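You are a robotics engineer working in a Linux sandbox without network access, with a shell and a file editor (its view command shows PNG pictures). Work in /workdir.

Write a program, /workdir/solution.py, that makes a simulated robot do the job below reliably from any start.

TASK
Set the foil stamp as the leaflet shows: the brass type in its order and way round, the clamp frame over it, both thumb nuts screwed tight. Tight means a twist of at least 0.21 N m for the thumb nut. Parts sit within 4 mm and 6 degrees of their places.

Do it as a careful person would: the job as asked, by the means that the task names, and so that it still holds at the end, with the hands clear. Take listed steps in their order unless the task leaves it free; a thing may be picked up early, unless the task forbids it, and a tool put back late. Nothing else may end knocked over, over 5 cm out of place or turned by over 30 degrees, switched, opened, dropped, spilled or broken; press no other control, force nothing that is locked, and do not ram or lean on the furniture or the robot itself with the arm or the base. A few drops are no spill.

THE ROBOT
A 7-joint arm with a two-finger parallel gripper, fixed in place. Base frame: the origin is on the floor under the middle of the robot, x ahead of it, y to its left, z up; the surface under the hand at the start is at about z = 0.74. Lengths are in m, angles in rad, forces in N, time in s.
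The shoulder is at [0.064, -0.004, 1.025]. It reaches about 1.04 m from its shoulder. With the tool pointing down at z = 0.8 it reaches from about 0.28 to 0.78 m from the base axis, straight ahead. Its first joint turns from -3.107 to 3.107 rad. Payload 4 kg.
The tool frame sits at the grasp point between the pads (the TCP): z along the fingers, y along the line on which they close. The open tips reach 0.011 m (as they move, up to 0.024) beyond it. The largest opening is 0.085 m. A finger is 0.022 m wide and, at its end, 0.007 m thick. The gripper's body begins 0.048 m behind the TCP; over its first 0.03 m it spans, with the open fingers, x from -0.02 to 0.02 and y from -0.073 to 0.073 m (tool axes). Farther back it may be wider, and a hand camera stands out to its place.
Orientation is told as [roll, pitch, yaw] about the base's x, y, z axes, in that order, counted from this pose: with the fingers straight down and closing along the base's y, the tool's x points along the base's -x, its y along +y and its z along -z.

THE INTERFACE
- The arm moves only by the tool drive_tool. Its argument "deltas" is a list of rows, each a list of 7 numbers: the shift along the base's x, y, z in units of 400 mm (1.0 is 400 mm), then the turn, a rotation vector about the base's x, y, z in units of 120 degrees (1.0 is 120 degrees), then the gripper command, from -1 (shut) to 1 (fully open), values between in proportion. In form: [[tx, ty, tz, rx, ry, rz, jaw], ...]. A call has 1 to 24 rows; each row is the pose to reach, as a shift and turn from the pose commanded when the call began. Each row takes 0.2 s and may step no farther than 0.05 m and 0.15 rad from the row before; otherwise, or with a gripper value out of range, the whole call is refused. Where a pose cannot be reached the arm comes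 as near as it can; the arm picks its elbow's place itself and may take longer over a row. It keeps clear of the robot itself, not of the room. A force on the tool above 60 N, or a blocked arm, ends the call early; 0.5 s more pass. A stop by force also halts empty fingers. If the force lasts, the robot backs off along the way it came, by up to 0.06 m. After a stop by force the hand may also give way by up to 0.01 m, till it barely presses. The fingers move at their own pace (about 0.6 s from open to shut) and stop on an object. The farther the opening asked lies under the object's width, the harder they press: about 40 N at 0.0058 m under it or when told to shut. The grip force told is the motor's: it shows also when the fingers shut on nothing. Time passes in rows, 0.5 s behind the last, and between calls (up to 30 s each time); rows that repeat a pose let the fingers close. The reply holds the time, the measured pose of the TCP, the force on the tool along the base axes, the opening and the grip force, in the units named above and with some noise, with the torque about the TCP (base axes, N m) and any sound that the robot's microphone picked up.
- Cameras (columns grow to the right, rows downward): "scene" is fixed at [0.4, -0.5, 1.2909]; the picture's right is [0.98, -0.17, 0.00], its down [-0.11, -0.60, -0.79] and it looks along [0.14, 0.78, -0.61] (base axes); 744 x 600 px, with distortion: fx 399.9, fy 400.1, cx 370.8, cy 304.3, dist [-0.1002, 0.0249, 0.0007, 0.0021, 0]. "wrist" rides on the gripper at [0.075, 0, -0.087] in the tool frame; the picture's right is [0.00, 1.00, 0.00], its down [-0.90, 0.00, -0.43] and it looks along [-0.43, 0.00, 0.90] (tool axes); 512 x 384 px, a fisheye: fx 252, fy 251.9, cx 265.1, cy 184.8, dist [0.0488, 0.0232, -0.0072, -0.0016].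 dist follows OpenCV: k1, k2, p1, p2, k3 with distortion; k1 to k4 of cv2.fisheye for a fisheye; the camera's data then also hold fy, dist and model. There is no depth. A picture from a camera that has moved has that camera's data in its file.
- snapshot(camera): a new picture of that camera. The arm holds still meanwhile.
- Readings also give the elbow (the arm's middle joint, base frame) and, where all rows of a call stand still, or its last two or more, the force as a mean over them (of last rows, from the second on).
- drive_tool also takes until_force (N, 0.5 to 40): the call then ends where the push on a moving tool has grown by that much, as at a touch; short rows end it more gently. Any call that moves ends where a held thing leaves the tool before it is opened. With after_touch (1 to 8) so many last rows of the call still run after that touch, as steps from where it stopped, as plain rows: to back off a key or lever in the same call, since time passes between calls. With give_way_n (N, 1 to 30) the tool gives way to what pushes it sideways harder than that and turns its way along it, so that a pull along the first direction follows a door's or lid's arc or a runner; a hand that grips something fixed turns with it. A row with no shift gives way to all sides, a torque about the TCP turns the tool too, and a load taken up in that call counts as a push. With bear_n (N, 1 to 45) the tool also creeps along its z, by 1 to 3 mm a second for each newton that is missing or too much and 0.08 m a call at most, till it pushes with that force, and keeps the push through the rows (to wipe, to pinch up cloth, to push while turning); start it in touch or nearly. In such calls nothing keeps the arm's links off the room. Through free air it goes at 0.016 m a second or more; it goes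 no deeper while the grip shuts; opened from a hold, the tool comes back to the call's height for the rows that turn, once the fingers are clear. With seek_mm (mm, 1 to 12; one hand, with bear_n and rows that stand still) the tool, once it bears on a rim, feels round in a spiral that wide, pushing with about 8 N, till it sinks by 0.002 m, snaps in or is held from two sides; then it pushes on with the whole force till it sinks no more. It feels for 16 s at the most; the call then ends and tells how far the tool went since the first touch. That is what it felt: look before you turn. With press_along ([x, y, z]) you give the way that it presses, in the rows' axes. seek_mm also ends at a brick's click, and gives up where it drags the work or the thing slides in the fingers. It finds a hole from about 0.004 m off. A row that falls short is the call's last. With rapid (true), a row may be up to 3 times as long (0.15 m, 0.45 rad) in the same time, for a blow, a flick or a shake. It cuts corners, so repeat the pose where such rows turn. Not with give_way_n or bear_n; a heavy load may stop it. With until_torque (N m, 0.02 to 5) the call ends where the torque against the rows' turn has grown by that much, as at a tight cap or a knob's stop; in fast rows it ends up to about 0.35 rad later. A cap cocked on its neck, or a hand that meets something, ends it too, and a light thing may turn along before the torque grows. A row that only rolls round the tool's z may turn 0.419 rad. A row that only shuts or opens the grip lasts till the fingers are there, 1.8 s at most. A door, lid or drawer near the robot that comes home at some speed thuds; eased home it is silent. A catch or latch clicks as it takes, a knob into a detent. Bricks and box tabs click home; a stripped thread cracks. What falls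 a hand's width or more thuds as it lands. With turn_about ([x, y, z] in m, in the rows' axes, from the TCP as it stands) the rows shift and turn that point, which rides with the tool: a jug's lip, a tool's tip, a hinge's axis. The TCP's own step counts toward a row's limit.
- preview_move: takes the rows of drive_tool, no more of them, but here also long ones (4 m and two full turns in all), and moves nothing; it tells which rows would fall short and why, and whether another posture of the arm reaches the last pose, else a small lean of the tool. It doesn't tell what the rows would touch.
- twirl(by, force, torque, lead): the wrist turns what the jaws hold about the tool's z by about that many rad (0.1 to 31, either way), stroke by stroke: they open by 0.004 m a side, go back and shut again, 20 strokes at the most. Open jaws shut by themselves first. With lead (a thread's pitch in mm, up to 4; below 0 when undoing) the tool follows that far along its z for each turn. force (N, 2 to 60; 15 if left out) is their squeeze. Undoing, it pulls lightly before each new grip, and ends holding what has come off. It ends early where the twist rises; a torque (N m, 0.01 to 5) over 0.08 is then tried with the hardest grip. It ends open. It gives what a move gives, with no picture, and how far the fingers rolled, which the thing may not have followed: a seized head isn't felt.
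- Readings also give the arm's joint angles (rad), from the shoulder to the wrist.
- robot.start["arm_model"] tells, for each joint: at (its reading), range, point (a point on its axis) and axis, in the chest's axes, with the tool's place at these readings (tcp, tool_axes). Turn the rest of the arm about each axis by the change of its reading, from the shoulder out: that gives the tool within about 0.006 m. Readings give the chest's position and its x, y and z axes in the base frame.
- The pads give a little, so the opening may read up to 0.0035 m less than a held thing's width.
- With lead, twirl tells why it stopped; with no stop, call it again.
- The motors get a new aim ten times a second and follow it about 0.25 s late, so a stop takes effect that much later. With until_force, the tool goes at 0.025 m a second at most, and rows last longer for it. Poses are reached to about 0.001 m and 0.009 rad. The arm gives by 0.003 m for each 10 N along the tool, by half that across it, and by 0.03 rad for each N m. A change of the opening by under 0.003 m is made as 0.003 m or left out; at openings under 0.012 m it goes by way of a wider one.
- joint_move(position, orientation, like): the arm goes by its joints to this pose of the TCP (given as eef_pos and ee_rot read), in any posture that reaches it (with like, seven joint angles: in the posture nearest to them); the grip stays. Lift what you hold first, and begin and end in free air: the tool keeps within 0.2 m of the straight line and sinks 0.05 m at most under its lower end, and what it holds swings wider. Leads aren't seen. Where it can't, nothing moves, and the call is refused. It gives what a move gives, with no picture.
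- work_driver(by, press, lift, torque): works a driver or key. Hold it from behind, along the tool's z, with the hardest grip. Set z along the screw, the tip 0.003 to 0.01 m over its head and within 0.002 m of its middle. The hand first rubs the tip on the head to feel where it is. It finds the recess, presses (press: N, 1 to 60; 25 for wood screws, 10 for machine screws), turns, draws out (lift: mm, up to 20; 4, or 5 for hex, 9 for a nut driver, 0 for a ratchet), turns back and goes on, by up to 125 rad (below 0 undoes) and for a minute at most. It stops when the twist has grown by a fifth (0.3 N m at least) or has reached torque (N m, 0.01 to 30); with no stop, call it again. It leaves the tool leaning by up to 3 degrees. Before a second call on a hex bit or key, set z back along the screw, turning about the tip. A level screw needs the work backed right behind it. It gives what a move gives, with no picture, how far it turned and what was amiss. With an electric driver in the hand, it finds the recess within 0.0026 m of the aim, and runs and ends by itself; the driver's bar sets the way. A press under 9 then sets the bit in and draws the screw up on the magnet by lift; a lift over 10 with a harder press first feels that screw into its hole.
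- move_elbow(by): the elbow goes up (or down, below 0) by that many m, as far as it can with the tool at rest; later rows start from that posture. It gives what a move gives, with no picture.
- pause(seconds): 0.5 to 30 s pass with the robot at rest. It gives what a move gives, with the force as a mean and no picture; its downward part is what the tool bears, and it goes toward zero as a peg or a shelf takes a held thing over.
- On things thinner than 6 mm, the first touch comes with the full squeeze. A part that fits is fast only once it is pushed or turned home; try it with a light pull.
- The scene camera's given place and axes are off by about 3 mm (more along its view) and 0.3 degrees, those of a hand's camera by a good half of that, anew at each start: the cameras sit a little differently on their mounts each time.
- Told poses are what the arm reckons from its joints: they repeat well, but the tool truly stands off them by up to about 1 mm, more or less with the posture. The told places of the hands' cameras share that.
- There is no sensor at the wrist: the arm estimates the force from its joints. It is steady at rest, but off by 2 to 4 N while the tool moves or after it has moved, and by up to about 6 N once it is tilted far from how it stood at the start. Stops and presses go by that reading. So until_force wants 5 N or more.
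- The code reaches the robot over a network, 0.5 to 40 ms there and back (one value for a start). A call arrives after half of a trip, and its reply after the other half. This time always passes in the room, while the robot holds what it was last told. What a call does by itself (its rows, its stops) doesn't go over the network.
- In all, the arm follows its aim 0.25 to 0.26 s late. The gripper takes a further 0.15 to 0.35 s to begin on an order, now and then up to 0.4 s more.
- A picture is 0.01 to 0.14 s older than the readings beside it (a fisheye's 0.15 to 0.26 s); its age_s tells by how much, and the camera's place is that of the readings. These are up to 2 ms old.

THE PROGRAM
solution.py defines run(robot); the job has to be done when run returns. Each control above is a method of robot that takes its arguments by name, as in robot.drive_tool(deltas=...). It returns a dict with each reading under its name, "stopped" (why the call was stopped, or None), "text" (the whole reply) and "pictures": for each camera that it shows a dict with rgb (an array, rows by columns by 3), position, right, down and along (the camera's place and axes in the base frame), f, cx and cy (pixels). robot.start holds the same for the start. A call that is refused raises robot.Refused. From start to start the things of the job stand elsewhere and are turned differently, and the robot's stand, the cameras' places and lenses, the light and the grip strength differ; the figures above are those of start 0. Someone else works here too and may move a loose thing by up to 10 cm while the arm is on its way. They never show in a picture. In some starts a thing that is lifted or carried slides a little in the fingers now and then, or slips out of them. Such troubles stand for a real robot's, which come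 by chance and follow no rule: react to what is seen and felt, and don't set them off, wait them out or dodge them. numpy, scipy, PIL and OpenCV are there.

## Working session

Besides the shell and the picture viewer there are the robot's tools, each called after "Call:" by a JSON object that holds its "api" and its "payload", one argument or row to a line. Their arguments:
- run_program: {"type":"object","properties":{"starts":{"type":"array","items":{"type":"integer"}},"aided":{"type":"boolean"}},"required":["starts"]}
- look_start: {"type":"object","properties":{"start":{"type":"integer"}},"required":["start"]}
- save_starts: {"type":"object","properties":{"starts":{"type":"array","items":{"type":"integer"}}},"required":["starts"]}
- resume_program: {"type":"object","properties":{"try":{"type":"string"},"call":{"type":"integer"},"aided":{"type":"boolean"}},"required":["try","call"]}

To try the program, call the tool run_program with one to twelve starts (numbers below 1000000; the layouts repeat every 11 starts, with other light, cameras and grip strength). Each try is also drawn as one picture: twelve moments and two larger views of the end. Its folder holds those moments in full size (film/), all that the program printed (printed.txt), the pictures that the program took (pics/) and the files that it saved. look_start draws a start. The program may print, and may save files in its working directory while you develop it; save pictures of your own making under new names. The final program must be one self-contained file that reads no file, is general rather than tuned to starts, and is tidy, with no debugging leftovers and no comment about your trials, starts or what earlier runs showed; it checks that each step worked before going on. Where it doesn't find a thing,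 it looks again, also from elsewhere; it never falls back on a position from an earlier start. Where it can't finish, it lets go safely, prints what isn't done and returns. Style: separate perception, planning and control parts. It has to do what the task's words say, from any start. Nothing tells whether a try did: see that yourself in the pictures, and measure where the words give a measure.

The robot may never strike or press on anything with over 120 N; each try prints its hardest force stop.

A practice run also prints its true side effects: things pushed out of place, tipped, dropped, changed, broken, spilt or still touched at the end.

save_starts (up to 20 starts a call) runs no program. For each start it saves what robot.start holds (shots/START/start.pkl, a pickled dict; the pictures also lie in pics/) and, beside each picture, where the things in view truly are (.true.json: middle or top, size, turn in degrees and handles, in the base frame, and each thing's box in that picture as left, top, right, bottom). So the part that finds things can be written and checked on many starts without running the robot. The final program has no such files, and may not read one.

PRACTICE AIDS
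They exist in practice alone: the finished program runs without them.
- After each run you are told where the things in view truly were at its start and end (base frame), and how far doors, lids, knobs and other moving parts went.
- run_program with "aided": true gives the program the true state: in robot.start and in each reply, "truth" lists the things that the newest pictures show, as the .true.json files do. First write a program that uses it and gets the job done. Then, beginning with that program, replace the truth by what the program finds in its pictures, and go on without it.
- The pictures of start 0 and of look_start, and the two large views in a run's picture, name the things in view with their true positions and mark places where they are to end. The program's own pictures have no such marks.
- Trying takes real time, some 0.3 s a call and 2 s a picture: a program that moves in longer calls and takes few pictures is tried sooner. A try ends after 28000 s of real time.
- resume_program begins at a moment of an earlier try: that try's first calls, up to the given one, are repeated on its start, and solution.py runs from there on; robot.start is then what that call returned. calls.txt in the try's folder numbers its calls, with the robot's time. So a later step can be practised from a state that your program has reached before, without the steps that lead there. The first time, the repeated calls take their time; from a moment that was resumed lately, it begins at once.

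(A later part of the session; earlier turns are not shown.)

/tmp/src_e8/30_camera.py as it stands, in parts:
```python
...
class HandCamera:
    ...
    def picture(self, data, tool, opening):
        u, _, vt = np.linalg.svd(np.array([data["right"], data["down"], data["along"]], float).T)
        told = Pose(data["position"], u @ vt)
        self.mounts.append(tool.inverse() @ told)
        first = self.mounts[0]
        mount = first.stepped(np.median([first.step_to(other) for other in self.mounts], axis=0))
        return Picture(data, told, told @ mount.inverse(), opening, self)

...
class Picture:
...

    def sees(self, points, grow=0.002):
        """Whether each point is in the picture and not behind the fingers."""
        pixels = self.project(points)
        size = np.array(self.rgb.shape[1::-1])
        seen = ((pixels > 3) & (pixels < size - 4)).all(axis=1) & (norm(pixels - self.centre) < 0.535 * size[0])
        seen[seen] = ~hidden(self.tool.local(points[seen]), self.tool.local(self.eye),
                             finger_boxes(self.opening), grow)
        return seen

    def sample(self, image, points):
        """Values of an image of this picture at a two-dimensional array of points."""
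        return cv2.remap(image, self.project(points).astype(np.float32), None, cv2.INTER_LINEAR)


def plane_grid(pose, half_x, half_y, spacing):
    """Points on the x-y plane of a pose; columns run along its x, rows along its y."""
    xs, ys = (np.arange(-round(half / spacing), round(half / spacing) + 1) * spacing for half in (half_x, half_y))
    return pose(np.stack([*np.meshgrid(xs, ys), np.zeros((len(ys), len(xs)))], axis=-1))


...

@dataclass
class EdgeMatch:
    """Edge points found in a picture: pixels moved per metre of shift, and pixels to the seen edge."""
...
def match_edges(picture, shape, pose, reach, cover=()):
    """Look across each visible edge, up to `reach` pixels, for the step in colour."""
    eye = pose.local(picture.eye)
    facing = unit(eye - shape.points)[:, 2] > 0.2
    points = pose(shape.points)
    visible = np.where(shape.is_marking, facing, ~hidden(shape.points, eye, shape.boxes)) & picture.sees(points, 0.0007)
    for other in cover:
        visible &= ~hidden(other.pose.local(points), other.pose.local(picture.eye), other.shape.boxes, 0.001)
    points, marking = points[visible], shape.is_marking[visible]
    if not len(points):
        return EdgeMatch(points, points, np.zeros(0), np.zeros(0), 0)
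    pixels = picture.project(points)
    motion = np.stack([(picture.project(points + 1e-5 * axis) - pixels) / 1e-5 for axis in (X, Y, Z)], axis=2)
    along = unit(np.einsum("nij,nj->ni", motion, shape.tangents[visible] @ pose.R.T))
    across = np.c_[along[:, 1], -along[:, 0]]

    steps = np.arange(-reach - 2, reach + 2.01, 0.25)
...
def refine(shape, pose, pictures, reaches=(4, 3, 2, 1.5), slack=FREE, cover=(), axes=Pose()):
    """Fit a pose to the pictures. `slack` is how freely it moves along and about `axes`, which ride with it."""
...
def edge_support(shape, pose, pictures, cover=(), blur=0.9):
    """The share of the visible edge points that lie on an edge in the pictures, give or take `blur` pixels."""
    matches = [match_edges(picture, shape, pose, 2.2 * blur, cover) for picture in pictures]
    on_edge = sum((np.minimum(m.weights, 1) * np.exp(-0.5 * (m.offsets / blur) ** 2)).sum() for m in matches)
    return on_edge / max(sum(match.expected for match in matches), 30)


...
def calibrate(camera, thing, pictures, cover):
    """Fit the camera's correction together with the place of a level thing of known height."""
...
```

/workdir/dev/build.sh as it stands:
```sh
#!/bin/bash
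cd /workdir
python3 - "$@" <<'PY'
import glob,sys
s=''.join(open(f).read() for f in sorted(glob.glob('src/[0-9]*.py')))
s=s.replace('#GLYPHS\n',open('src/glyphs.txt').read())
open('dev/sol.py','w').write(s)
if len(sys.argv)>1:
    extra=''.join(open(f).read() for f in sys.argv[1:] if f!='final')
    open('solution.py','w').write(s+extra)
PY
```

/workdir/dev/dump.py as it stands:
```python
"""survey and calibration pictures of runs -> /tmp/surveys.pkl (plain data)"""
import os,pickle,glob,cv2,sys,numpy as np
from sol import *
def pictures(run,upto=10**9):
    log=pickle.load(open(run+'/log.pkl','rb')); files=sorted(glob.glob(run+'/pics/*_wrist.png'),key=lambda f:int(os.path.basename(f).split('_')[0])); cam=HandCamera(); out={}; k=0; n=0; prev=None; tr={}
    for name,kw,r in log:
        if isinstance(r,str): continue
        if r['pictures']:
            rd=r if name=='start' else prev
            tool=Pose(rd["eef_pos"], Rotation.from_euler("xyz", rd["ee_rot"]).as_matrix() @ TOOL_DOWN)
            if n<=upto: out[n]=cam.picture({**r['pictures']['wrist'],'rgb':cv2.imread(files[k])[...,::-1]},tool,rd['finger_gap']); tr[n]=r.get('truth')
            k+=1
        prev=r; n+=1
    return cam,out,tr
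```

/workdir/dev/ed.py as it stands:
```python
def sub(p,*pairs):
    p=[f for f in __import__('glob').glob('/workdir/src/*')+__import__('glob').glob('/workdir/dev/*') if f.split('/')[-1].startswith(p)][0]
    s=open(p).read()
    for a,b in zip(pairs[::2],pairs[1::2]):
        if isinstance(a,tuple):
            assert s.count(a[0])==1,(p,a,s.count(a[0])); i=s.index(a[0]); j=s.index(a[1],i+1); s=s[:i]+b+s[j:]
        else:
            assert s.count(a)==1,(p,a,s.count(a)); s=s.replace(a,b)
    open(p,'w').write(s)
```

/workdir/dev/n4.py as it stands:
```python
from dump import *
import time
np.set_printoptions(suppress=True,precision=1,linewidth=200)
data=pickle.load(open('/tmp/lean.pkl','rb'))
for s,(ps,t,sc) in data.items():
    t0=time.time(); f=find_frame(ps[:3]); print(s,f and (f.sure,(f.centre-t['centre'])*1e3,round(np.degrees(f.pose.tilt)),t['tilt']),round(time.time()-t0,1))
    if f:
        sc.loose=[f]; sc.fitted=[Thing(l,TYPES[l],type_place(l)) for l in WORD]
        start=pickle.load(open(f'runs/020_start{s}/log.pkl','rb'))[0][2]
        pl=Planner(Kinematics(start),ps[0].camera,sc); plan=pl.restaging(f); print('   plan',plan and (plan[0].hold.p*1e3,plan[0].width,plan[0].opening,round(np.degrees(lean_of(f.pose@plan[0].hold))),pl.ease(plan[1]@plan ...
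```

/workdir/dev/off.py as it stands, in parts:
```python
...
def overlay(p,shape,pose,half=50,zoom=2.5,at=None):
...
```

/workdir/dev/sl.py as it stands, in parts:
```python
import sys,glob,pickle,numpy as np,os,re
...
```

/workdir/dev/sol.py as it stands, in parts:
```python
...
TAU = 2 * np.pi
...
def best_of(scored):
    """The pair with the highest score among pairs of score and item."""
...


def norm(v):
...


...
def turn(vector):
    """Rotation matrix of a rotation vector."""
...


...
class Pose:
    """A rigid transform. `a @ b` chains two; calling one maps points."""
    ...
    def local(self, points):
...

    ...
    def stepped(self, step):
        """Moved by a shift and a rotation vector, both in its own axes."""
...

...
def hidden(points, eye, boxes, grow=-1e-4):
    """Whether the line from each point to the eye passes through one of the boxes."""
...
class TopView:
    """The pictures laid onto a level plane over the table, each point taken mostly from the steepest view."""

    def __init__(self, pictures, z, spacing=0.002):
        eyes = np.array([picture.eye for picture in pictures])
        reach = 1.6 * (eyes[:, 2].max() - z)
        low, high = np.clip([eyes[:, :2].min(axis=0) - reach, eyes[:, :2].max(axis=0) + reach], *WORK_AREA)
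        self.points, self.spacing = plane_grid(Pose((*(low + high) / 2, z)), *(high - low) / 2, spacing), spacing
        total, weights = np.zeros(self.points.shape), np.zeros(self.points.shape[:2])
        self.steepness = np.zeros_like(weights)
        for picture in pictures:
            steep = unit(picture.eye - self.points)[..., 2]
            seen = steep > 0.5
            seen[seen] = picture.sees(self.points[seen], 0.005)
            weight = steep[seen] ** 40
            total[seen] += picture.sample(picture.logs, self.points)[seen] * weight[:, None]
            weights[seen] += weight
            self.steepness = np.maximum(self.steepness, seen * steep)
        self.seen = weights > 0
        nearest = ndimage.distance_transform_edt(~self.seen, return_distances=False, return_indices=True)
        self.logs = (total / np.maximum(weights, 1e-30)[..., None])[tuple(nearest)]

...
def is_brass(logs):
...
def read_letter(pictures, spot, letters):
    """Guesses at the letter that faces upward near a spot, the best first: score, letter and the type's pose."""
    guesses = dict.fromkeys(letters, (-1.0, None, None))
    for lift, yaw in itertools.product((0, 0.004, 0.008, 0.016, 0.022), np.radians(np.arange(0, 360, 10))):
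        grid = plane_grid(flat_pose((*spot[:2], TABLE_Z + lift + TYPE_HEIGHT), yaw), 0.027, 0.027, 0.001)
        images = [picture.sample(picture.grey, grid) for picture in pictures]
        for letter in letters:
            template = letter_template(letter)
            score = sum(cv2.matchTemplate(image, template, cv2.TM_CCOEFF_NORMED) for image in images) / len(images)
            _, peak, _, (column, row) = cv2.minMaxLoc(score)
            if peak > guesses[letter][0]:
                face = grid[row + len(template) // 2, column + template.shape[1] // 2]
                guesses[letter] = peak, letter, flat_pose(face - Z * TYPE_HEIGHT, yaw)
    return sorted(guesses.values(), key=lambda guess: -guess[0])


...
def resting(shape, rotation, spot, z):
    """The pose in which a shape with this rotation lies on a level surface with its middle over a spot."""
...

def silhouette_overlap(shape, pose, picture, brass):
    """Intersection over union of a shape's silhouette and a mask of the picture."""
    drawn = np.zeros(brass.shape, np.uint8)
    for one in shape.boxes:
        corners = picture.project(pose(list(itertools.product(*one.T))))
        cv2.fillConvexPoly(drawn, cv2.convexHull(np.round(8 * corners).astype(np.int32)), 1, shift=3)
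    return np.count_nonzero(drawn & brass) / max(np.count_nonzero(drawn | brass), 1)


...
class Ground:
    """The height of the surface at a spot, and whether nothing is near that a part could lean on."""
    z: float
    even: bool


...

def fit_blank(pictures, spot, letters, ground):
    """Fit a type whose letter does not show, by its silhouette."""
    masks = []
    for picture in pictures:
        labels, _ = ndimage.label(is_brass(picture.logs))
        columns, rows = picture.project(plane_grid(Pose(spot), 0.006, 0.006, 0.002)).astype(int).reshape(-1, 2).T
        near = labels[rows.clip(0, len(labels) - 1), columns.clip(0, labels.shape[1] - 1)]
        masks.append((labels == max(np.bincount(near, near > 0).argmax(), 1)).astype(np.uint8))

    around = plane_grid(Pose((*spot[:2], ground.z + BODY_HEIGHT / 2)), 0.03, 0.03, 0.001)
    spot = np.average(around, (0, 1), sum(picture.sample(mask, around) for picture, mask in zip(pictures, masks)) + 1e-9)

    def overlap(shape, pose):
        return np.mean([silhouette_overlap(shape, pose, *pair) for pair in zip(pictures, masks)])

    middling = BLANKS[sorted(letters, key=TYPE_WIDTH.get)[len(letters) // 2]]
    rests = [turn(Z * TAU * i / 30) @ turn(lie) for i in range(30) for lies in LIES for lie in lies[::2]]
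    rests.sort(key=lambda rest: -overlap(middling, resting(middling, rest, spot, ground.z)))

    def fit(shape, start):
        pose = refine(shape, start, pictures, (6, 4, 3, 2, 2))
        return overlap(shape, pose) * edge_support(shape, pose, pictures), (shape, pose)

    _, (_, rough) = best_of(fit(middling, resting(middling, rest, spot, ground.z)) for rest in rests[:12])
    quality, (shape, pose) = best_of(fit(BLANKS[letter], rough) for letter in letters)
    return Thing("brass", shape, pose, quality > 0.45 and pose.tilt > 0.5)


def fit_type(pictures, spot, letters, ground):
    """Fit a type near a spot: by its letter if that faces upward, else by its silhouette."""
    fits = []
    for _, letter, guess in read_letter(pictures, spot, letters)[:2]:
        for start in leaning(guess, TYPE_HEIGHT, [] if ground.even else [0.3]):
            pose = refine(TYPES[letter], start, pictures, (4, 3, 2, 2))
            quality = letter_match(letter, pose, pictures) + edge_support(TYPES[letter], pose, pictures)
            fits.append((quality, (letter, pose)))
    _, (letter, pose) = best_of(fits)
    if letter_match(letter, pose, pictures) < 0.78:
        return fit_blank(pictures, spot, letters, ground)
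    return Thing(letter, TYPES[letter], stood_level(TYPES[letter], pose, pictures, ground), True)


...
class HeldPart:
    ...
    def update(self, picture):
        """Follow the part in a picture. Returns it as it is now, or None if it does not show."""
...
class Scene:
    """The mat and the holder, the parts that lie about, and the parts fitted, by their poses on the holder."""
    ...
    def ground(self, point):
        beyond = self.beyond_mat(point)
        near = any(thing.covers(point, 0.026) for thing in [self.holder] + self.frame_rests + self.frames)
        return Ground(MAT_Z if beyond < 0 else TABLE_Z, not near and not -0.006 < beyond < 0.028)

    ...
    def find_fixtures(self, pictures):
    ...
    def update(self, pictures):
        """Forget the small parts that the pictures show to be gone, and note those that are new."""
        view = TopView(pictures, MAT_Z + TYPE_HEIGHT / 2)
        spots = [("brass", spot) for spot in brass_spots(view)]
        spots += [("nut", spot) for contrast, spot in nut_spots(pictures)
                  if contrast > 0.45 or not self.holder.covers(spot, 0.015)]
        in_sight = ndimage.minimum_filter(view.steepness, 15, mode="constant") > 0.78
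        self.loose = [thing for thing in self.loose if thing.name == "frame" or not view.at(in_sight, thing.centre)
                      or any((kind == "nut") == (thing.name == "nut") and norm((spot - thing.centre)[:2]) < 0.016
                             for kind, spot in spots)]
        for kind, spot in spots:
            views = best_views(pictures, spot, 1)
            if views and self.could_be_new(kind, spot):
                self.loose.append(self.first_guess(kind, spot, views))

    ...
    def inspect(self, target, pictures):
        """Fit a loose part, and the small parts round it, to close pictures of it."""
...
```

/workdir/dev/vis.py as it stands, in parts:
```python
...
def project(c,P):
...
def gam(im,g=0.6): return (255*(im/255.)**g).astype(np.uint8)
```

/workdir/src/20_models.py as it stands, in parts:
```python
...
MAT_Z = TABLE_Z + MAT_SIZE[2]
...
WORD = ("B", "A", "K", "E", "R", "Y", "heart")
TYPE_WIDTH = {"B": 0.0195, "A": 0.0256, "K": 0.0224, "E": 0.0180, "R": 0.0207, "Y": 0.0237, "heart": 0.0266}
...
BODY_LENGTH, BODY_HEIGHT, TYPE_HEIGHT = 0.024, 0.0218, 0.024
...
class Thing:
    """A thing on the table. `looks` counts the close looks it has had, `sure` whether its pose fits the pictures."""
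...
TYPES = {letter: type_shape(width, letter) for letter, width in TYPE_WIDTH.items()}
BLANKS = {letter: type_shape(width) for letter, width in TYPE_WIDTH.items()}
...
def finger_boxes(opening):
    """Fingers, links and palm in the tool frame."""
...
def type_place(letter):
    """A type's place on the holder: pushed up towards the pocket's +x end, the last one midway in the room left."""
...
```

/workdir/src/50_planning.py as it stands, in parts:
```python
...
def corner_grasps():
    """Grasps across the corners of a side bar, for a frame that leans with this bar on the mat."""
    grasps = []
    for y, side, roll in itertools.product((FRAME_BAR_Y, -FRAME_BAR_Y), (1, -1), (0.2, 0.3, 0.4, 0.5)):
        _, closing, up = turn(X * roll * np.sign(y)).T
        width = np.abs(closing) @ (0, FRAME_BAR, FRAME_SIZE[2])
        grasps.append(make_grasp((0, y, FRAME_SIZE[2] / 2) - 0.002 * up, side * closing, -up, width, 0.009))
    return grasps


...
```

```bash
cd /workdir && sed -i 's/FRAME_SIZE\[2\] \/ 2) - 0.002 \* up/FRAME_SIZE[2] \/ 2) - 0.0012 * up/' src/50_planning.py && dev/build.sh && ./py dev/n4.py | cut -c1-200; grep -A14 "CHAOS drop" runs/020_start145/trace.txt | cut -c1-200 | head -60; grep -A24 "CHAOS drop" runs/020_start133/trace.txt | cut -c1-200 | head -40
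```

```text
134 (np.True_, array([-0.3,  0.6, -0.2]), 23, 22) 15.5
   plan (array([ 0. , 10.1, 23.1]), np.float64(0.011773999485497007), np.float64(0.020773999485497005), 0, np.float64(0.4843723921597347), np.float64(0.0019563288351070354)) True [0, 0, np.float64(1.7
138 (np.True_, array([ 0.6,  0.8, -0.6]), 23, 23) 15.1
   plan (array([ 0. , 10.1, 23.1]), np.float64(0.011773999485497007), np.float64(0.020773999485497005), 0, np.float64(0.34410663759351334), np.float64(0.0018793933084378688)) True [0, 0, np.float64(1.
139 (np.True_, array([-0. ,  0.5, -0.8]), 23, 23) 15.1
   plan (array([ 0. , 10.1, 23.1]), np.float64(0.011773999485497007), np.float64(0.020773999485497005), 0, np.float64(0.48310305905019324), np.float64(0.002253774718545381)) True [0, 0, np.float64(1.8
141 (np.True_, array([ 0.6, -0. , -0.5]), 24, 24) 16.2
   plan (array([ 0. , 10.1, 23.1]), np.float64(0.011773999485497007), np.float64(0.020773999485497005), 2, np.float64(0.34316794811333207), np.float64(0.0017020187033963702)) True [0, 0, np.float64(1.
144 (np.True_, array([ 0.4,  0.2, -0.3]), 24, 24) 16.4
   plan (array([ 0. , 10.1, 23.1]), np.float64(0.011773999485497007), np.float64(0.020773999485497005), 1, np.float64(0.48414093899913), np.float64(0.0019111240162632492)) True [0, 0, np.float64(1.81)
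[353 t=492] CHAOS drop heart [653.7 152.7 830.5]
[356 t=495] MISHAP travel the arm was stopped on its way (chaos)
[367 t=509] examine heart?(653,152) -> brass?(653,152) err[11.  13.2 -7.7] yaw-85.7 tilt0/0 | frame(536,100) nut?(424,-143) nut?(346,-34) brass?(653,152) nut?(617,104)
[376 t=523] examine nut?(617,104) -> GONE err[274.  138.5   8.2] yaw0.0 tilt0/0 | frame(536,100) nut?(424,-143) nut?(346,-34) brass?(653,152)
[385 t=536] examine brass?(653,152) -> brass?(653,152) err[11.  13.2 -7.7] yaw-85.7 tilt0/0 | frame(536,100) nut?(424,-143) nut?(346,-34) brass?(653,152)
[394 t=550] examine brass?(653,152) -> brass?(653,152) err[11.  13.2 -7.7] yaw-85.7 tilt0/0 | frame(536,100) nut?(424,-143) nut?(346,-34) brass?(653,152)
[396 t=557] joint_move  [0.529, 0.759, 0.012, 0.941, -0.007, 1.447, -0.522] None
[408 t=569] search frame(536,102) nut?(424,-139) nut?(346,-35)
[410 t=585] joint_move  [0.845, 0.614, 0.037, 1.36, 0.187, 1.393, -2.438] None
[423 t=603] search frame(535,100) nut?(345,-36) nut?(421,-140)
[425 t=613] joint_move  [0.562, 0.623, -0.023, 1.215, -0.166, 1.197, 1.042] None
[434 t=628] move_elbow  [0.696, 0.525, 0.525, 1.447, -0.065, 1.278, -1.772] None
[442 t=636] search frame(536,100) nut?(424,-142) nut?(346,-35)
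[444 t=646] joint_move  [0.538, 0.754, 0.033, 0.949, -0.021, 1.435, -0.51] None
[456 t=658] search frame(536,102) nut?(424,-139) nut?(346,-35)
[341 t=473] CHAOS drop heart [696.7 151.1 830.7]
[344 t=476] MISHAP travel the arm was stopped on its way (chaos)
[355 t=490] examine heart?(697,151) -> heart(697,151) err[ 0.6 -0.8  0.2] yaw0.2 tilt0/0
[358 t=497] confirm heart True d[-0.2 -0.1 0.0]r[-0.0 0.0 -0.8] sup 0.85 err[ 0.5 -0.6  0.3] yaw-0.5 tilt0/0
[363 t=502] look_in_hand heart d[0.1 -0.5 0.0]r[-0.0 -0.0 -0.3] free d[0.0 -0.0 0.0]r[-0.0 -0.0 -0.1] bias d[0.0 0.1 0.6]r[-0.9 -0.0 0.2] sup 0.86 err[0.6 0.1 0.2] yaw0.0 tilt0/0
[364 t=503] pick heart True lean 0 gap 0.0272 grip 30.6 q[0.265, 1.061, 0.096, 0.937, -0.099, 1.147, -0.086]
[367 t=508] look_in_hand heart d[-0.0 0.0 0.0]r[-0.0 -0.0 -0.2] free d[0.0 -0.0 -0.2]r[0.4 -0.1 -0.1] bias d[0.1 0.1 0.6]r[-0.9 -0.0 0.4] sup 0.92 err[ 0.5 -0.5 -0.1] yaw-0.3 tilt0/0
[369 t=511] lower 0.0 d[-0.4 0.0 -0.0]r[-0.0 -0.0 -0.2] F[-0.2, -0.3, 0.2]
[371 t=513] put_down at [521.83 298.88 748.  ] tilt 0
[380 t=525] examine heart?(522,298) -> heart(522,299) err[-0.2 -0.4  0.3] yaw0.1 tilt0/0
[383 t=529] confirm heart True d[0.1 -0.1 0.0]r[-0.0 -0.0 -0.0] sup 0.92 err[-0.2 -0.5  0.3] yaw0.0 tilt0/0
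[388 t=534] look_in_hand heart d[-0.2 0.1 0.0]r[-0.0 -0.0 -0.3] free d[0.1 -0.0 0.1]r[-0.1 -0.0 -0.1] bias d[0.9 -0.0 1.1]r[-0.1 -0.1 0.2] sup 0.79 err[-0.2 -0.5  0.1] yaw-0.1 tilt0/0
[389 t=536] pick heart True lean 0 gap 0.0241 grip 31.3 q[0.66, 0.834, 0.159, 1.452, -0.159, 0.866, -0.447]
[392 t=540] look_in_hand heart d[0.0 0.0 0.0]r[-0.0 0.0 -0.3] free d[-0.4 -0.0 -0.4]r[-0.1 0.4 -0.1] bias d[0.9 -0.0 1.1]r[-0.1 -0.1 0.5] sup 0.90 err[ 0.2 -0.1  0.6] yaw-0.5 tilt0/1
[392 t=540] track_holder True d[0.0 0.1 -0.0]r[0.0 0.0 0.1] sup 0.90
[399 t=549] look_in_hand heart d[0.0 0.1 0.0]r[0.0 0.0 0.2] free d[-0.3 0.1 -0.3]r[-0.0 0.3 0.0] bias d[0.9 -0.1 1.1]r[-0.1 -0.1 0.2] sup 0.75 err[ 0.4 -0.6  0.7] yaw-0.8 tilt0/0
[399 t=549] track_holder True d[-0.3 0.2 0.0]r[0.0 0.0 -0.1] sup 0.86
[404 t=557] lower -0.1 d[-0.2 -0.5 0.1]r[-0.3 0.1 0.2] F[1.2, -0.1, -0.5]
[408 t=560] track_holder True d[0.9 0.0 -0.0]r[0.0 -0.0 -0.0] sup 0.89
[408 t=560] measure_fitted heart True [-1.    0.71]
[415 t=571] track_holder True d[-1.0 -0.1 0.0]r[0.0 0.0 0.1] sup 0.90
[415 t=571] measure_fitted B True [-0.16 -0.04]
[415 t=571] measure_fitted A True [0.9  0.68]
[415 t=571] measure_fitted K True [0.67 0.43]
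[415 t=571] measure_fitted E True [-0.42 -0.41]
--
[467 t=645] CHAOS drop nut [643.  -21.2 828.8]
[470 t=648] MISHAP travel the arm was stopped on its way (chaos)
[481 t=662] examine nut?(642,-21) -> GONE err[  0.2  -1.1 -25.8] yaw0.0 tilt0/0 | nut?(396,-87) nut?(546,18) nut?(623,-21) nut?(640,-38) nut?(643,-2) nut?(573,-1)
[490 t=675] examine nut?(643,-2) -> nut?(643,-2) err[  1.5  18.4 -25.8] yaw0.0 tilt0/0 | nut?(396,-87) nut?(546,18) nut?(623,-21) nut?(640,-38) nut?(643,-2) nut?(573,-1)
[499 t=688] examine nut?(643,-2) -> nut?(643,-2) err[  1.5  18.4 -25.8] yaw0.0 tilt0/0 | nut?(396,-87) nut?(623,-21) nut?(640,-38) nut?(643,-2) nut?(573,-1)
[508 t=703] examine nut?(643,-2) -> GONE err[  1.5  18.4 -25.8] yaw0.0 tilt0/0 | nut?(396,-87) nut?(623,-21) nut?(640,-38) nut?(573,-1)
[517 t=716] examine nut?(640,-38) -> nut?(640,-38) err[ -2.3 -18.4 -25.8] yaw0.0 tilt0/0 | nut?(396,-87) nut?(623,-21) nut?(640,-38) nut?(573,-1) nut?(644,4)
[526 t=730] examine nut?(644,4) -> nut?(644,4) err[  1.8  24.4 -25.8] yaw0.0 tilt0/0 | nut?(396,-87) nut?(623,-21) nut?(640,-38) nut?(573,-1) nut?(644,4)
[535 t=743] examine nut?(644,4) -> GONE err[  1.8  24.4 -25.8] yaw0.0 tilt0/0 | nut?(396,-87) nut?(623,-21) nut?(640,-38) nut?(573,-1)
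[544 t=756] examine nut?(640,-38) -> GONE err[ -2.3 -18.4 -25.8] yaw0.0 tilt0/0 | nut?(396,-87) nut?(623,-21) nut?(573,-1) nut?(638,2)
[553 t=770] examine nut?(638,2) -> nut?(638,2) err[ -3.9  21.9 -25.8] yaw0.0 tilt0/0 | nut?(396,-87) nut?(623,-21) nut?(573,-1) nut?(638,2) nut?(645,-45)
[562 t=784] examine nut?(638,2) -> nut?(638,2) err[ -3.9  21.9 -25.8] yaw0.0 tilt0/0 | nut?(396,-87) nut?(623,-21) nut?(573,-1) nut?(638,2) nut?(645,-45)
[571 t=798] examine nut?(638,2) -> nut?(638,2) err[ -3.9  21.9 -25.8] yaw0.0 tilt0/0 | nut?(396,-87) nut?(623,-21) nut?(573,-1) nut?(638,2) nut?(645,-45)
[580 t=812] examine nut?(623,-21) -> nut?(623,-21) err[-19.2  -0.6 -25.8] yaw0.0 tilt0/0 | nut?(396,-87) nut?(623,-21) nut?(573,-1) nut?(638,2) nut?(645,-45)
```

```bash
cd /workdir && for r in 014 015 016 017 018 019 020 021; do ./py dev/sl.py $r; echo; done 2>&1 | tr '|' '\n' | sed 's/^ *//' | grep -v '^$' | paste - - | column -t -s$'\t'
```

```text
bash: column: command not found
```

```bash
cd /workdir && for r in 014 015 016 017 018 019 020 021; do ./py dev/sl.py $r; echo; done 2>&1 | tr '|' '\n' | sed 's/^ *//' | grep -v '^$' | paste - -
```

```text
3 A row 9 z 0.83 rel [  69 -106] tilt 0 	6 Y row 10 z 0.83 rel [ 35 306] tilt 0 
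22 R row 7 z 0.83 rel [ -50 -228] tilt 0 	22 nut row 8 z 0.83 rel [ -74 -296] tilt 0 
22 nut row 2 z 0.78 rel [-306 -208] tilt 0 	25 A row 8 z 0.83 rel [  74 -128] tilt 180 
25 brass row 16 z 0.83 rel [ -25 -199] tilt 106 	25 brass row 4 z 0.83 rel [ -26 -203] tilt 106 
25 Y row 2 z 0.82 rel [-119  216] tilt 0 	101 K row 9 z 0.83 rel [ -30 -190] tilt 0 
101 nut row 5 z 0.83 rel [-193 -146] tilt 0 	101 nut row 7 z 0.83 rel [-159  -99] tilt 0 
102 K row 10 z 0.83 rel [  24 -194] tilt 0 	102 R row 13 z 0.83 rel [  20 -204] tilt 0 
105 B row 10 z 0.83 rel [-46 235] tilt 0 	105 frame row 6 z 0.81 rel [-65   0] tilt 12 
109 R row 2 z 0.82 rel [ -57 -228] tilt 0 	113 K row 15 z 0.83 rel [ 54 -94] tilt 90 
113 Y row 5 z 0.83 rel [113 235] tilt 0 	113 nut row 4 z 0.83 rel [-132 -317] tilt 0 
122 E row 5 z 0.83 rel [-85 310] tilt 0 	122 Y row 10 z 0.83 rel [-89 169] tilt 0 
123 E row 2 z 0.82 rel [-91 247] tilt 0 	123 nut row 1 z 0.79 rel [-222 -238] tilt 0 
124 Y row 3 z 0.83 rel [ 77 278] tilt 0 	133 Y row 8 z 0.83 rel [ 23 277] tilt 0 
133 Y row 8 z 0.83 rel [ 16 199] tilt 0 	142 K row 12 z 0.83 rel [  20 -268] tilt 0 
145 E row 10 z 0.83 rel [-48 131] tilt 0 	200 K row 8 z 0.83 rel [ -45 -232] tilt 0 
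202 A row 8 z 0.82 rel [ 67 -41] tilt 106 	202 nut row 3 z 0.79 rel [ -88 -334] tilt 0 
205 R row 16 z 0.83 rel [ -15 -132] tilt 0 	205 R row 16 z 0.83 rel [ -15 -182] tilt 90 
```

```bash
cd /workdir && cat > dev/n5.py <<'EOF'
from dump import *
import vis
cam,ps,tr=pictures('runs/020_start145',394)
ks=[k for k in ps if 356<k]; t=[x for x in tr[ks[0]] if 'heart' in x['name']][0]; print(ks,t)
row=[];row2=[]
for k in ks[:3]+ks[6:8]:
    p=ps[k]; c=p.project(np.array(t['centre'])); o=np.round(c).astype(int)-70
    def crop(im): return cv2.resize(cv2.copyMakeBorder(im,99,99,99,99,0)[o[1]+99:o[1]+239,o[0]+99:o[0]+239],None,fx=2,fy=2,interpolation=cv2.INTER_CUBIC)
    row.append(vis.gam(np.clip(crop(p.rgb),0,255),.7)); row2.append(np.clip(crop(np.dstack([is_brass(p.logs)*255.]*3)),0,255).astype(np.uint8))
cv2.imwrite('/tmp/n1.png',np.vstack([np.hstack(row),np.hstack(row2)])[...,::-1])
EOF
./py dev/n5.py; grep -n -A12 "row 16: the held" runs/021_start205/trace.txt | grep -v MISHAP | cut -c1-170 | head -24
```

```text
[361, 364, 367, 370, 373, 376, 379, 382, 385, 388, 391, 394] {'name': 'brass heart type', 'centre': [0.645, 0.172, 0.775], 'size': [0.027, 0.033, 0.024], 'yaw': -125.0, 'tilt': 73, 'foot_top_z': [0.756, 0.794]}
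56:[221 t=304] STOP drive_tool stopped in row 16: the held thing left the tool; the commanded pose is now the measured one
58-[232 t=320] examine R?(630,-11) -> GONE err[  3.4  21.2 -12.7] yaw48.1 tilt0/0 | frame(537,100) heart?(720,289) Y?(636,409) nut?(546,-70) nut?(482,-203) R(628,-33)
59-[236 t=330] confirm R True d[-0.4 -0.1 0.0]r[-0.0 -0.0 -0.2] sup 0.90 err[ 0.9 -0.2  0.3] yaw-0.6 tilt0/0
60-[241 t=334] look_in_hand R d[0.6 0.0 0.0]r[-0.0 -0.0 0.2] sup 0.91 err[-0.2 -0.7  0.1] yaw-0.3 tilt0/0
61-[242 t=336] pick R True lean 0 gap 0.0241 grip 40.3 q[-0.176, 0.869, -0.222, 1.354, 0.213, 0.939, 0.873]
62:[243 t=340] STOP drive_tool stopped in row 16: the held thing left the tool; the commanded pose is now the measured one
64-[254 t=354] examine R?(614,-85) -> brass(627,-82,t89) err[ 0.8 -1.3  0.9] yaw-0.1 tilt89/90
65-[258 t=364] confirm brass True d[0.0 -0.0 -0.1]r[0.2 -0.0 -0.2] sup 0.90 err[ 0.7 -1.3  0.9] yaw-0.5 tilt89/90
66-[263 t=368] look_in_hand brass d[0.0 0.0 0.1]r[0.0 0.0 -0.0] sup 0.85 err[ 0.9 -1.3  1. ] yaw-0.8 tilt89/90
67-[264 t=370] pick brass True lean 17 gap 0.0241 grip 40.7 q[-0.211, 1.087, 0.089, 0.92, -0.239, 1.4, -0.438]
68-[267 t=377] move_elbow  [0.377, 1.077, 0.206, 1.41, 0.831, 1.138, -2.375] None
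69-[269 t=378] look_in_hand brass d[0.1 -0.3 -0.0]r[-0.0 -0.0 0.0] sup 0.78 err[-0.5 -0.5  1.1] yaw1.0 tilt17/18
70-[271 t=381] lower 0.2 d[-0.0 -0.6 -0.4]r[0.2 0.3 0.3] F[-0.9, 1.3, 1.2]
71-[273 t=383] put_down at [ 604.03 -117.03  751.01] tilt 17
72-[278 t=392] move_elbow  [-0.37, 0.824, -0.271, 1.445, 0.255, 0.904, -0.19] None
73-[282 t=398] move_elbow  [-0.387, 0.843, -0.272, 1.398, 0.253, 0.934, 1.407] None
74-[284 t=399] examine brass?(605,-120,t16) -> R(606,-118) err[ 0.7 -0.5  0.2] yaw-0.3 tilt0/0
75-[288 t=407] confirm R True d[-0.5 -0.1 -0.0]r[0.0 -0.0 0.1] sup 0.87 err[ 0.7 -1.   0.2] yaw-0.2 tilt0/0
```

View /tmp/n1.png

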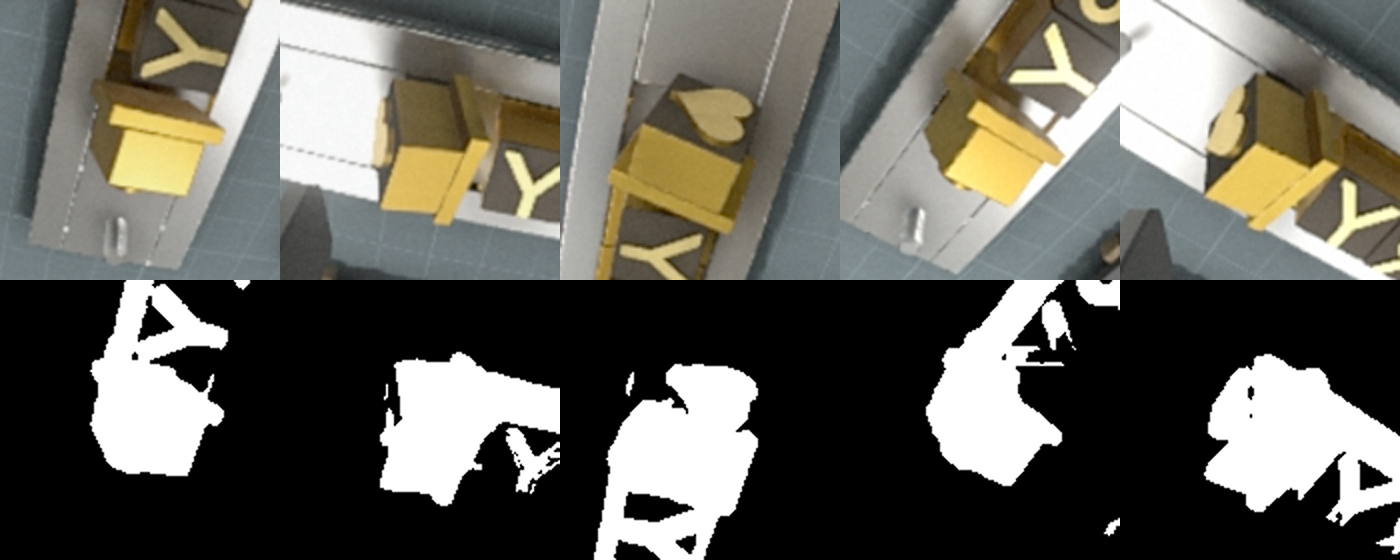

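```bash
cd /workdir && cat > dev/e12.py <<'EOF'
from ed import sub
sub('30_', '''    for other in cover:
        visible &= ~hidden(other.pose.local(points), other.pose.local(picture.eye), other.shape.boxes, 0.001)
''', '', "& picture.sees(points, 0.0007)\n", "\n    visible &= picture.sees(points, 0.0007, cover)\n",
"shape.boxes)) \n", "shape.boxes))\n",
'''    def sees(self, points, grow=0.002):
        """Whether each point is in the picture and not behind the fingers."""
''', '''    def sees(self, points, grow=0.002, cover=()):
        """Whether each point is in the picture, and neither behind the fingers nor behind the things that cover."""
''', '''                             finger_boxes(self.opening), grow)
''', '''                             finger_boxes(self.opening), grow)
        for thing in cover:
            seen[seen] = ~hidden(thing.pose.local(points[seen]), thing.pose.local(self.eye), thing.shape.boxes,
                                 max(grow / 2, 0.001))
''')
sub('40_', "def __init__(self, pictures, z, spacing=0.002):", "def __init__(self, pictures, z, spacing=0.002, cover=()):",
"picture.sees(self.points[seen], 0.005)", "picture.sees(self.points[seen], 0.005, cover)",
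("def silhouette_overlap(", "@dataclass\nclass Ground"), '''def silhouette(shape, pose, picture):
    drawn = np.zeros(picture.grey.shape, np.uint8)
    for one in shape.boxes:
        corners = picture.project(pose(list(itertools.product(*one.T))))
        cv2.fillConvexPoly(drawn, cv2.convexHull(np.round(8 * corners).astype(np.int32)), 1, shift=3)
    return drawn


class BrassPatch:
    """The patch of brass round a spot in a picture, leaving out what shows of the things that cover."""

    def __init__(self, picture, spot, cover):
        covered = sum((silhouette(thing.shape, thing.pose, picture) for thing in cover), np.zeros(picture.grey.shape))
        self.picture, self.clear = picture, ~ndimage.binary_dilation(covered, iterations=3)
        labels, _ = ndimage.label(is_brass(picture.logs) & self.clear)
        columns, rows = picture.project(plane_grid(Pose(spot), 0.012, 0.012, 0.002)).astype(int).reshape(-1, 2).T
        near = labels[rows.clip(0, len(labels) - 1), columns.clip(0, labels.shape[1] - 1)]
        self.mask = (labels == max(np.bincount(near, near > 0).argmax(), 1)).astype(np.uint8)

    def overlap(self, shape, pose):
        """Intersection over union of the patch and a shape's silhouette."""
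        drawn = silhouette(shape, pose, self.picture) & self.clear
        return np.count_nonzero(drawn & self.mask) / max(np.count_nonzero(drawn | self.mask), 1)


''',
'''    """The height of the surface at a spot, and whether nothing is near that a part could lean on."""
    z: float
    even: bool
''', '''    """The height of the surface at a spot, whether nothing is near that a part could lean on, and the parts fitted."""
    z: float
    even: bool
    fitted: list
''',
("def fit_blank(", "def fit_type("), '''def fit_blank(pictures, spot, letters, ground):
    """Fit a type whose letter does not show, by its silhouette. On uneven ground it may lie any way up."""
    patches = [BrassPatch(picture, spot, ground.fitted) for picture in pictures]
    around = np.vstack([plane_grid(Pose((*spot[:2], ground.z + z)), 0.03, 0.03, 0.002) for z in np.arange(-0.02, 0.07, 0.002)])
    inside = np.prod([patch.picture.sample(patch.mask, around) for patch in patches], axis=0)
    middle = np.average(around, (0, 1), inside + 1e-9)

    def overlap(shape, pose):
        return np.mean([patch.overlap(shape, pose) for patch in patches])

    def fit(shape, start):
        pose = refine(shape, start, pictures, (6, 4, 3, 2, 2))
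        return overlap(shape, pose) * edge_support(shape, pose, pictures), (shape, pose)

    middling = BLANKS[sorted(letters, key=TYPE_WIDTH.get)[len(letters) // 2]]
    starts = [resting(middling, turn(Z * TAU * i / 30) @ turn(lie), middle, ground.z)
              for i in range(30) for lies in LIES for lie in lies[::2]]
    if not ground.even:
        starts += [Pose(middle - R @ middling.centre, R) for R in Rotation.random(800, 0).as_matrix()]
    starts.sort(key=lambda start: -overlap(middling, start))
    _, (_, rough) = best_of(fit(middling, start) for start in starts[:12 if ground.even else 48])
    quality, (shape, pose) = best_of(fit(BLANKS[letter], rough) for letter in letters)
    return Thing("brass", shape, pose, quality > 0.45 and pose.tilt > 0.5)


''',
"not near and not -0.006 < beyond < 0.028)", "not near and not -0.006 < beyond < 0.028, self.fitted_things)",
"view = TopView(pictures, MAT_Z + TYPE_HEIGHT / 2)", "view = TopView(pictures, MAT_Z + TYPE_HEIGHT / 2, cover=self.fitted_things)",
"(0, 0.004, 0.008, 0.016, 0.022)", "(0, 0.004, 0.008, 0.016, 0.022, 0.031, 0.04)")
EOF
./py dev/e12.py && dev/build.sh && sed -n 48,62p src/30_camera.py && grep -n "visible" src/30_camera.py && cat > dev/n6.py <<'EOF'
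from dump import *
import time,vis,off
np.set_printoptions(suppress=True,precision=1,linewidth=200)
cam,ps,tr=pictures('runs/020_start145',442)
first=[ps[k] for k in sorted(ps)][1:12]; sc=Scene(); sc.find_fixtures(first[:5]); sc.calibrate(cam,first[5:])
sc.fitted=[Thing(l,TYPES[l],type_place(l)) for l in WORD[:6]]
ks=[k for k in ps if 356<k]; t=[x for x in tr[ks[0]] if 'heart' in x['name']][0]
for a,b in ((356,368),(377,386),(386,395),(395,409),(409,424),(424,443)):
    q=[ps[k] for k in ks if a<k<b]; sc.loose=[]; sc.update(q); print([(x.name,x.centre*1e3) for x in sc.loose])
    if b<400:
        th=[x for x in sc.loose if x.name!='nut'][0]; t0=time.time(); sc.inspect(th,q); print('   ',th.name,th.sure,(th.centre-t['centre'])*1e3,np.degrees(th.pose.tilt),edge_support(th.shape,th.pose,q),time.time()-t0)
        cv2.imwrite('/tmp/n1.png',np.hstack([off.overlay(p,th.shape,th.pose) for p in q])[...,::-1])
EOF
./py dev/n6.py
```

```text
    def project(self, points):
        local = self.pose.local(points)
        radius = norm(local[..., :2]) + 1e-12
        angle = np.arctan2(radius, local[..., 2])
        bent = angle * np.polyval(np.r_[self.dist[3::-1], 1], np.minimum(angle, 1.5) ** 2)
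        return local[..., :2] * (bent / radius)[..., None] * self.focal + self.centre

    def sees(self, points, grow=0.002, cover=()):
        """Whether each point is in the picture, and neither behind the fingers nor behind the things that cover."""
        pixels = self.project(points)
        size = np.array(self.rgb.shape[1::-1])
        seen = ((pixels > 3) & (pixels < size - 4)).all(axis=1) & (norm(pixels - self.centre) < 0.535 * size[0])
        seen[seen] = ~hidden(self.tool.local(points[seen]), self.tool.local(self.eye),
                             finger_boxes(self.opening), grow)
        for thing in cover:
91:    """Look across each visible edge, up to `reach` pixels, for the step in colour."""
95:    visible = np.where(shape.is_marking, facing, ~hidden(shape.points, eye, shape.boxes))
96:    visible &= picture.sees(points, 0.0007, cover)
97:    points, marking = points[visible], shape.is_marking[visible]
102:    along = unit(np.einsum("nij,nj->ni", motion, shape.tangents[visible] @ pose.R.T))
157:    """The share of the visible edge points that lie on an edge in the pictures, give or take `blur` pixels."""
[('heart', array([645.4, 173.2, 758.9])), ('nut', array([532.9, 220.5, 754.2])), ('nut', array([617. , 103.5, 754.2]))]
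    brass False [  0.4   1.2 -16.1] 0.00011459665254114654 0.2670897985576683 3.1984469890594482
[('heart', array([641.2, 167. , 758.9]))]
    brass False [ -3.8  -5.  -16.1] 0.00011459347208369784 0.29376143506710567 2.9737727642059326
[('heart', array([643.9, 165.5, 758.9])), ('nut', array([531.8, 219.7, 754.2]))]
    brass True [-2.2 -0.9 -2.9] 75.26521567516508 0.5839436642397104 2.973802089691162
[('heart', array([643.6, 168.1, 758.9])), ('nut', array([534. , -17.2, 754.2])), ('nut', array([534. , 222.9, 754.2])), ('nut', array([ 424. , -139.2,  746.2])), ('nut', array([346. , -35.2, 746.2]))]
[('brass', array([652.9, 168. , 758.9])), ('nut', array([345.2, -36.4, 746.2])), ('nut', array([ 421.2, -140.4,  746.2])), ('nut', array([536.9, 223.8, 754.2])), ('nut', array([539.2, -20.4, 754.2]))]
[('heart', array([637.9, 170.4, 758.9])), ('nut', array([538. , -18.3, 754.2])), ('nut', array([536. , 220.6, 754.2])), ('nut', array([ 424. , -142.3,  746.2])), ('nut', array([346. , -34.7, 746.2]))]
```

```bash
cd /workdir && cat > dev/n7.py <<'EOF'
from dump import *
import time,vis,off
np.set_printoptions(suppress=True,precision=1,linewidth=200)
cam,ps,tr=pictures('runs/020_start145',395)
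first=[ps[k] for k in sorted(ps)][1:12]; sc=Scene(); sc.find_fixtures(first[:5]); sc.calibrate(cam,first[5:])
sc.fitted=[Thing(l,TYPES[l],type_place(l)) for l in WORD[:6]]
ks=[k for k in ps if 356<k]; t=[x for x in tr[ks[0]] if 'heart' in x['name']][0]; c=np.array(t['centre']); sh=BLANKS['heart']
rows=[]
for a,b in ((356,368),(377,386),(386,395)):
    q=[ps[k] for k in ks if a<k<b]; g=sc.ground(c); spot=np.r_[c[:2],.759]
    patches=[BrassPatch(p,spot,g.fitted) for p in q]
    around = np.vstack([plane_grid(Pose((*spot[:2], g.z + z)), 0.03, 0.03, 0.002) for z in np.arange(-0.02, 0.07, 0.002)])
    inside = np.prod([patch.picture.sample(patch.mask, around) for patch in patches], axis=0)
    middle = np.average(around, (0, 1), inside + 1e-9); print('middle err',(middle-c)*1e3)
    ov=lambda pose:np.mean([p.overlap(sh,pose) for p in patches])
    for cc in (middle,c):
        st=[Pose(cc-R@sh.centre,R) for R in Rotation.random(800,0).as_matrix()]; st.sort(key=lambda s:-ov(s))
        res=[]
        for i,s in enumerate(st[:200]):
            f=refine(sh,s,q,(6,4,3,2,2)); res.append((ov(f)*edge_support(sh,f,q),i,ov(f),f))
        res.sort(key=lambda r:-r[0]); print([(round(r[0],2),r[1],round(r[2],2),round(np.degrees(r[3].tilt)),round(norm(r[3](sh.centre)-c)*1e3,1)) for r in res[:6]])
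    rows.append(np.hstack([off.overlay(p,sh,res[0][3]) for p in q]+[cv2.resize(np.dstack([pa.mask*155+pa.clear*100]*3).astype(np.uint8)[60:310,140:390],(250,250)) for pa in patches]))
cv2.imwrite('/tmp/n1.png',np.vstack(rows)[...,::-1])
EOF
./py dev/n7.py | sed 's/np.float64//g'
```

```text
middle err [ 0.4 -2.3 -5.8]
[((0.41), 15, (0.77), 77, (3.9)), ((0.38), 5, (0.81), 79, (3.7)), ((0.37), 84, (0.8), 73, (4.5)), ((0.37), 89, (0.75), 155, (6.6)), ((0.37), 36, (0.77), 148, (5.2)), ((0.36), 173, (0.76), 79, (2.8))]
[((0.61), 57, (0.84), 72, (1.7)), ((0.41), 0, (0.81), 73, (2.0)), ((0.41), 3, (0.75), 86, (0.8)), ((0.38), 100, (0.78), 73, (1.1)), ((0.38), 93, (0.75), 18, (2.5)), ((0.38), 16, (0.79), 160, (2.5))]
middle err [-0.9 -1.5 -7.8]
[((0.44), 40, (0.81), 77, (3.8)), ((0.39), 1, (0.82), 154, (5.1)), ((0.38), 133, (0.77), 74, (3.6)), ((0.38), 86, (0.78), 133, (5.4)), ((0.37), 8, (0.81), 148, (4.8)), ((0.37), 4, (0.81), 148, (4.7))]
[((0.69), 48, (0.84), 72, (1.9)), ((0.44), 5, (0.82), 73, (2.4)), ((0.39), 1, (0.78), 80, (1.6)), ((0.38), 34, (0.78), 56, (1.5)), ((0.38), 54, (0.74), 94, (1.7)), ((0.38), 109, (0.76), 56, (1.6))]
middle err [-1.7 -1.1 -7.6]
[((0.42), 104, (0.78), 76, (3.4)), ((0.39), 1, (0.8), 78, (5.2)), ((0.39), 50, (0.76), 4, (5.7)), ((0.39), 118, (0.76), 3, (5.5)), ((0.38), 106, (0.76), 76, (3.6)), ((0.36), 60, (0.75), 108, (5.9))]
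[((0.65), 110, (0.85), 73, (1.8)), ((0.52), 3, (0.83), 73, (1.7)), ((0.42), 23, (0.77), 72, (1.3)), ((0.37), 55, (0.76), 74, (1.1)), ((0.36), 39, (0.73), 87, (0.8)), ((0.35), 57, (0.76), 24, (2.1))]
```

View /tmp/n1.png

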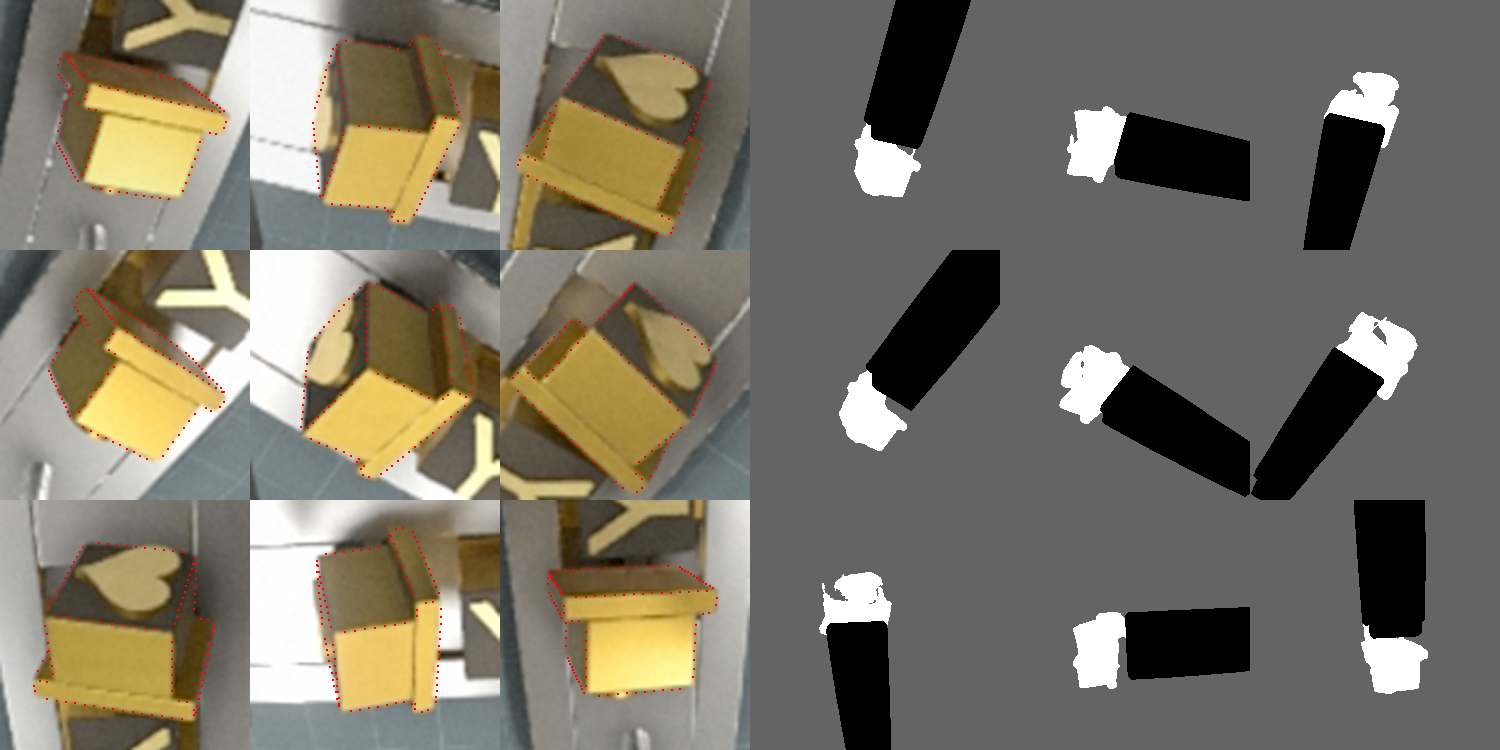

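```bash
cd /workdir && cat > dev/e13.py <<'EOF'
from ed import sub
sub('40_', ("    def fit(shape, start):\n        pose = refine(shape, start, pictures, (6, 4, 3, 2, 2))", "def fit_type("), '''    def fit(shape, start):
        pose = refine(shape, start, pictures, (6, 4, 3, 2, 2))
        return overlap(shape, pose) * edge_support(shape, pose, pictures), (shape, pose)

    shapes = [BLANKS[letter] for letter in sorted(letters, key=TYPE_WIDTH.get)]
    middling, random = shapes[len(shapes) // 2], np.random.default_rng(0)
    starts = [resting(middling, turn(Z * TAU * i / 30) @ turn(lie), middle, ground.z)
              for i in range(30) for lies in LIES for lie in lies[::2]]
    if not ground.even:
        starts += [Pose(middle - R @ middling.centre, R) for R in Rotation.random(800, random).as_matrix()]
    starts.sort(key=lambda start: -overlap(middling, start))
    fits = [fit(middling, start) for start in starts[:12 if ground.even else 48]]
    for _ in range(6):
        fits = sorted(fits, key=lambda fit: -fit[0])[:5]
        if fits[0][0] < 0.55:
            fits += [fit(random.choice(shapes), pose.stepped(random.normal(0, [0.003] * 3 + [0.12] * 3)))
                     for _, (_, pose) in 8 * fits]
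    _, (_, rough) = best_of(fits)
    quality, (shape, pose) = best_of(fit(shape, rough) for shape in shapes)
    return Thing("brass", shape, pose, quality > 0.45 and pose.tilt > 0.5)


''')
EOF
./py dev/e13.py && dev/build.sh && ./py dev/n6.py | grep -v '^\['; cat dev/f6.py | head -30; ls /tmp/*.pkl
```

```text
    brass True [-0.8 -1.7  0.4] 72.52033589256236 0.7622527565180879 5.463446617126465
    brass False [ -3.8  -5.  -16.1] 0.00011459347208369784 0.29376143506710567 10.380556344985962
    brass True [-0.9 -1.5  0.4] 72.79503165211291 0.7745199063330703 8.52448296546936
from dump import *
import time
np.set_printoptions(suppress=True,precision=1,linewidth=200)
for run in sorted(glob.glob('runs/01[456]_*')):
    cam,ps,tr=pictures(run,45); ps=[ps[k] for k in sorted(ps)][1:]
    t=[x for k in tr for x in tr[k] or [] if 'frame' in x['name']][0]['centre']
    pictures_=ps[:5]; z=MAT_Z+.006; out=[]
    for pose in outline_matches(TopView(pictures_, z + FRAME_SIZE[2], 0.003), FRAME, z, 4,True):
        p=refine(FRAME, pose, pictures_, (3, 2, 2), LEVEL)
        out.append(f"{(pose.p-t)[:2]*1e3}>{(p(FRAME.centre)-t)*1e3} s{edge_support(FRAME,p,pictures_,blur=1.5):.2f} c{frame_contrast(p,pictures_):.2f}")
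    print(run[5:],' | '.join(out))
/tmp/hb0.pkl
/tmp/hb1.pkl
/tmp/lean.pkl
```

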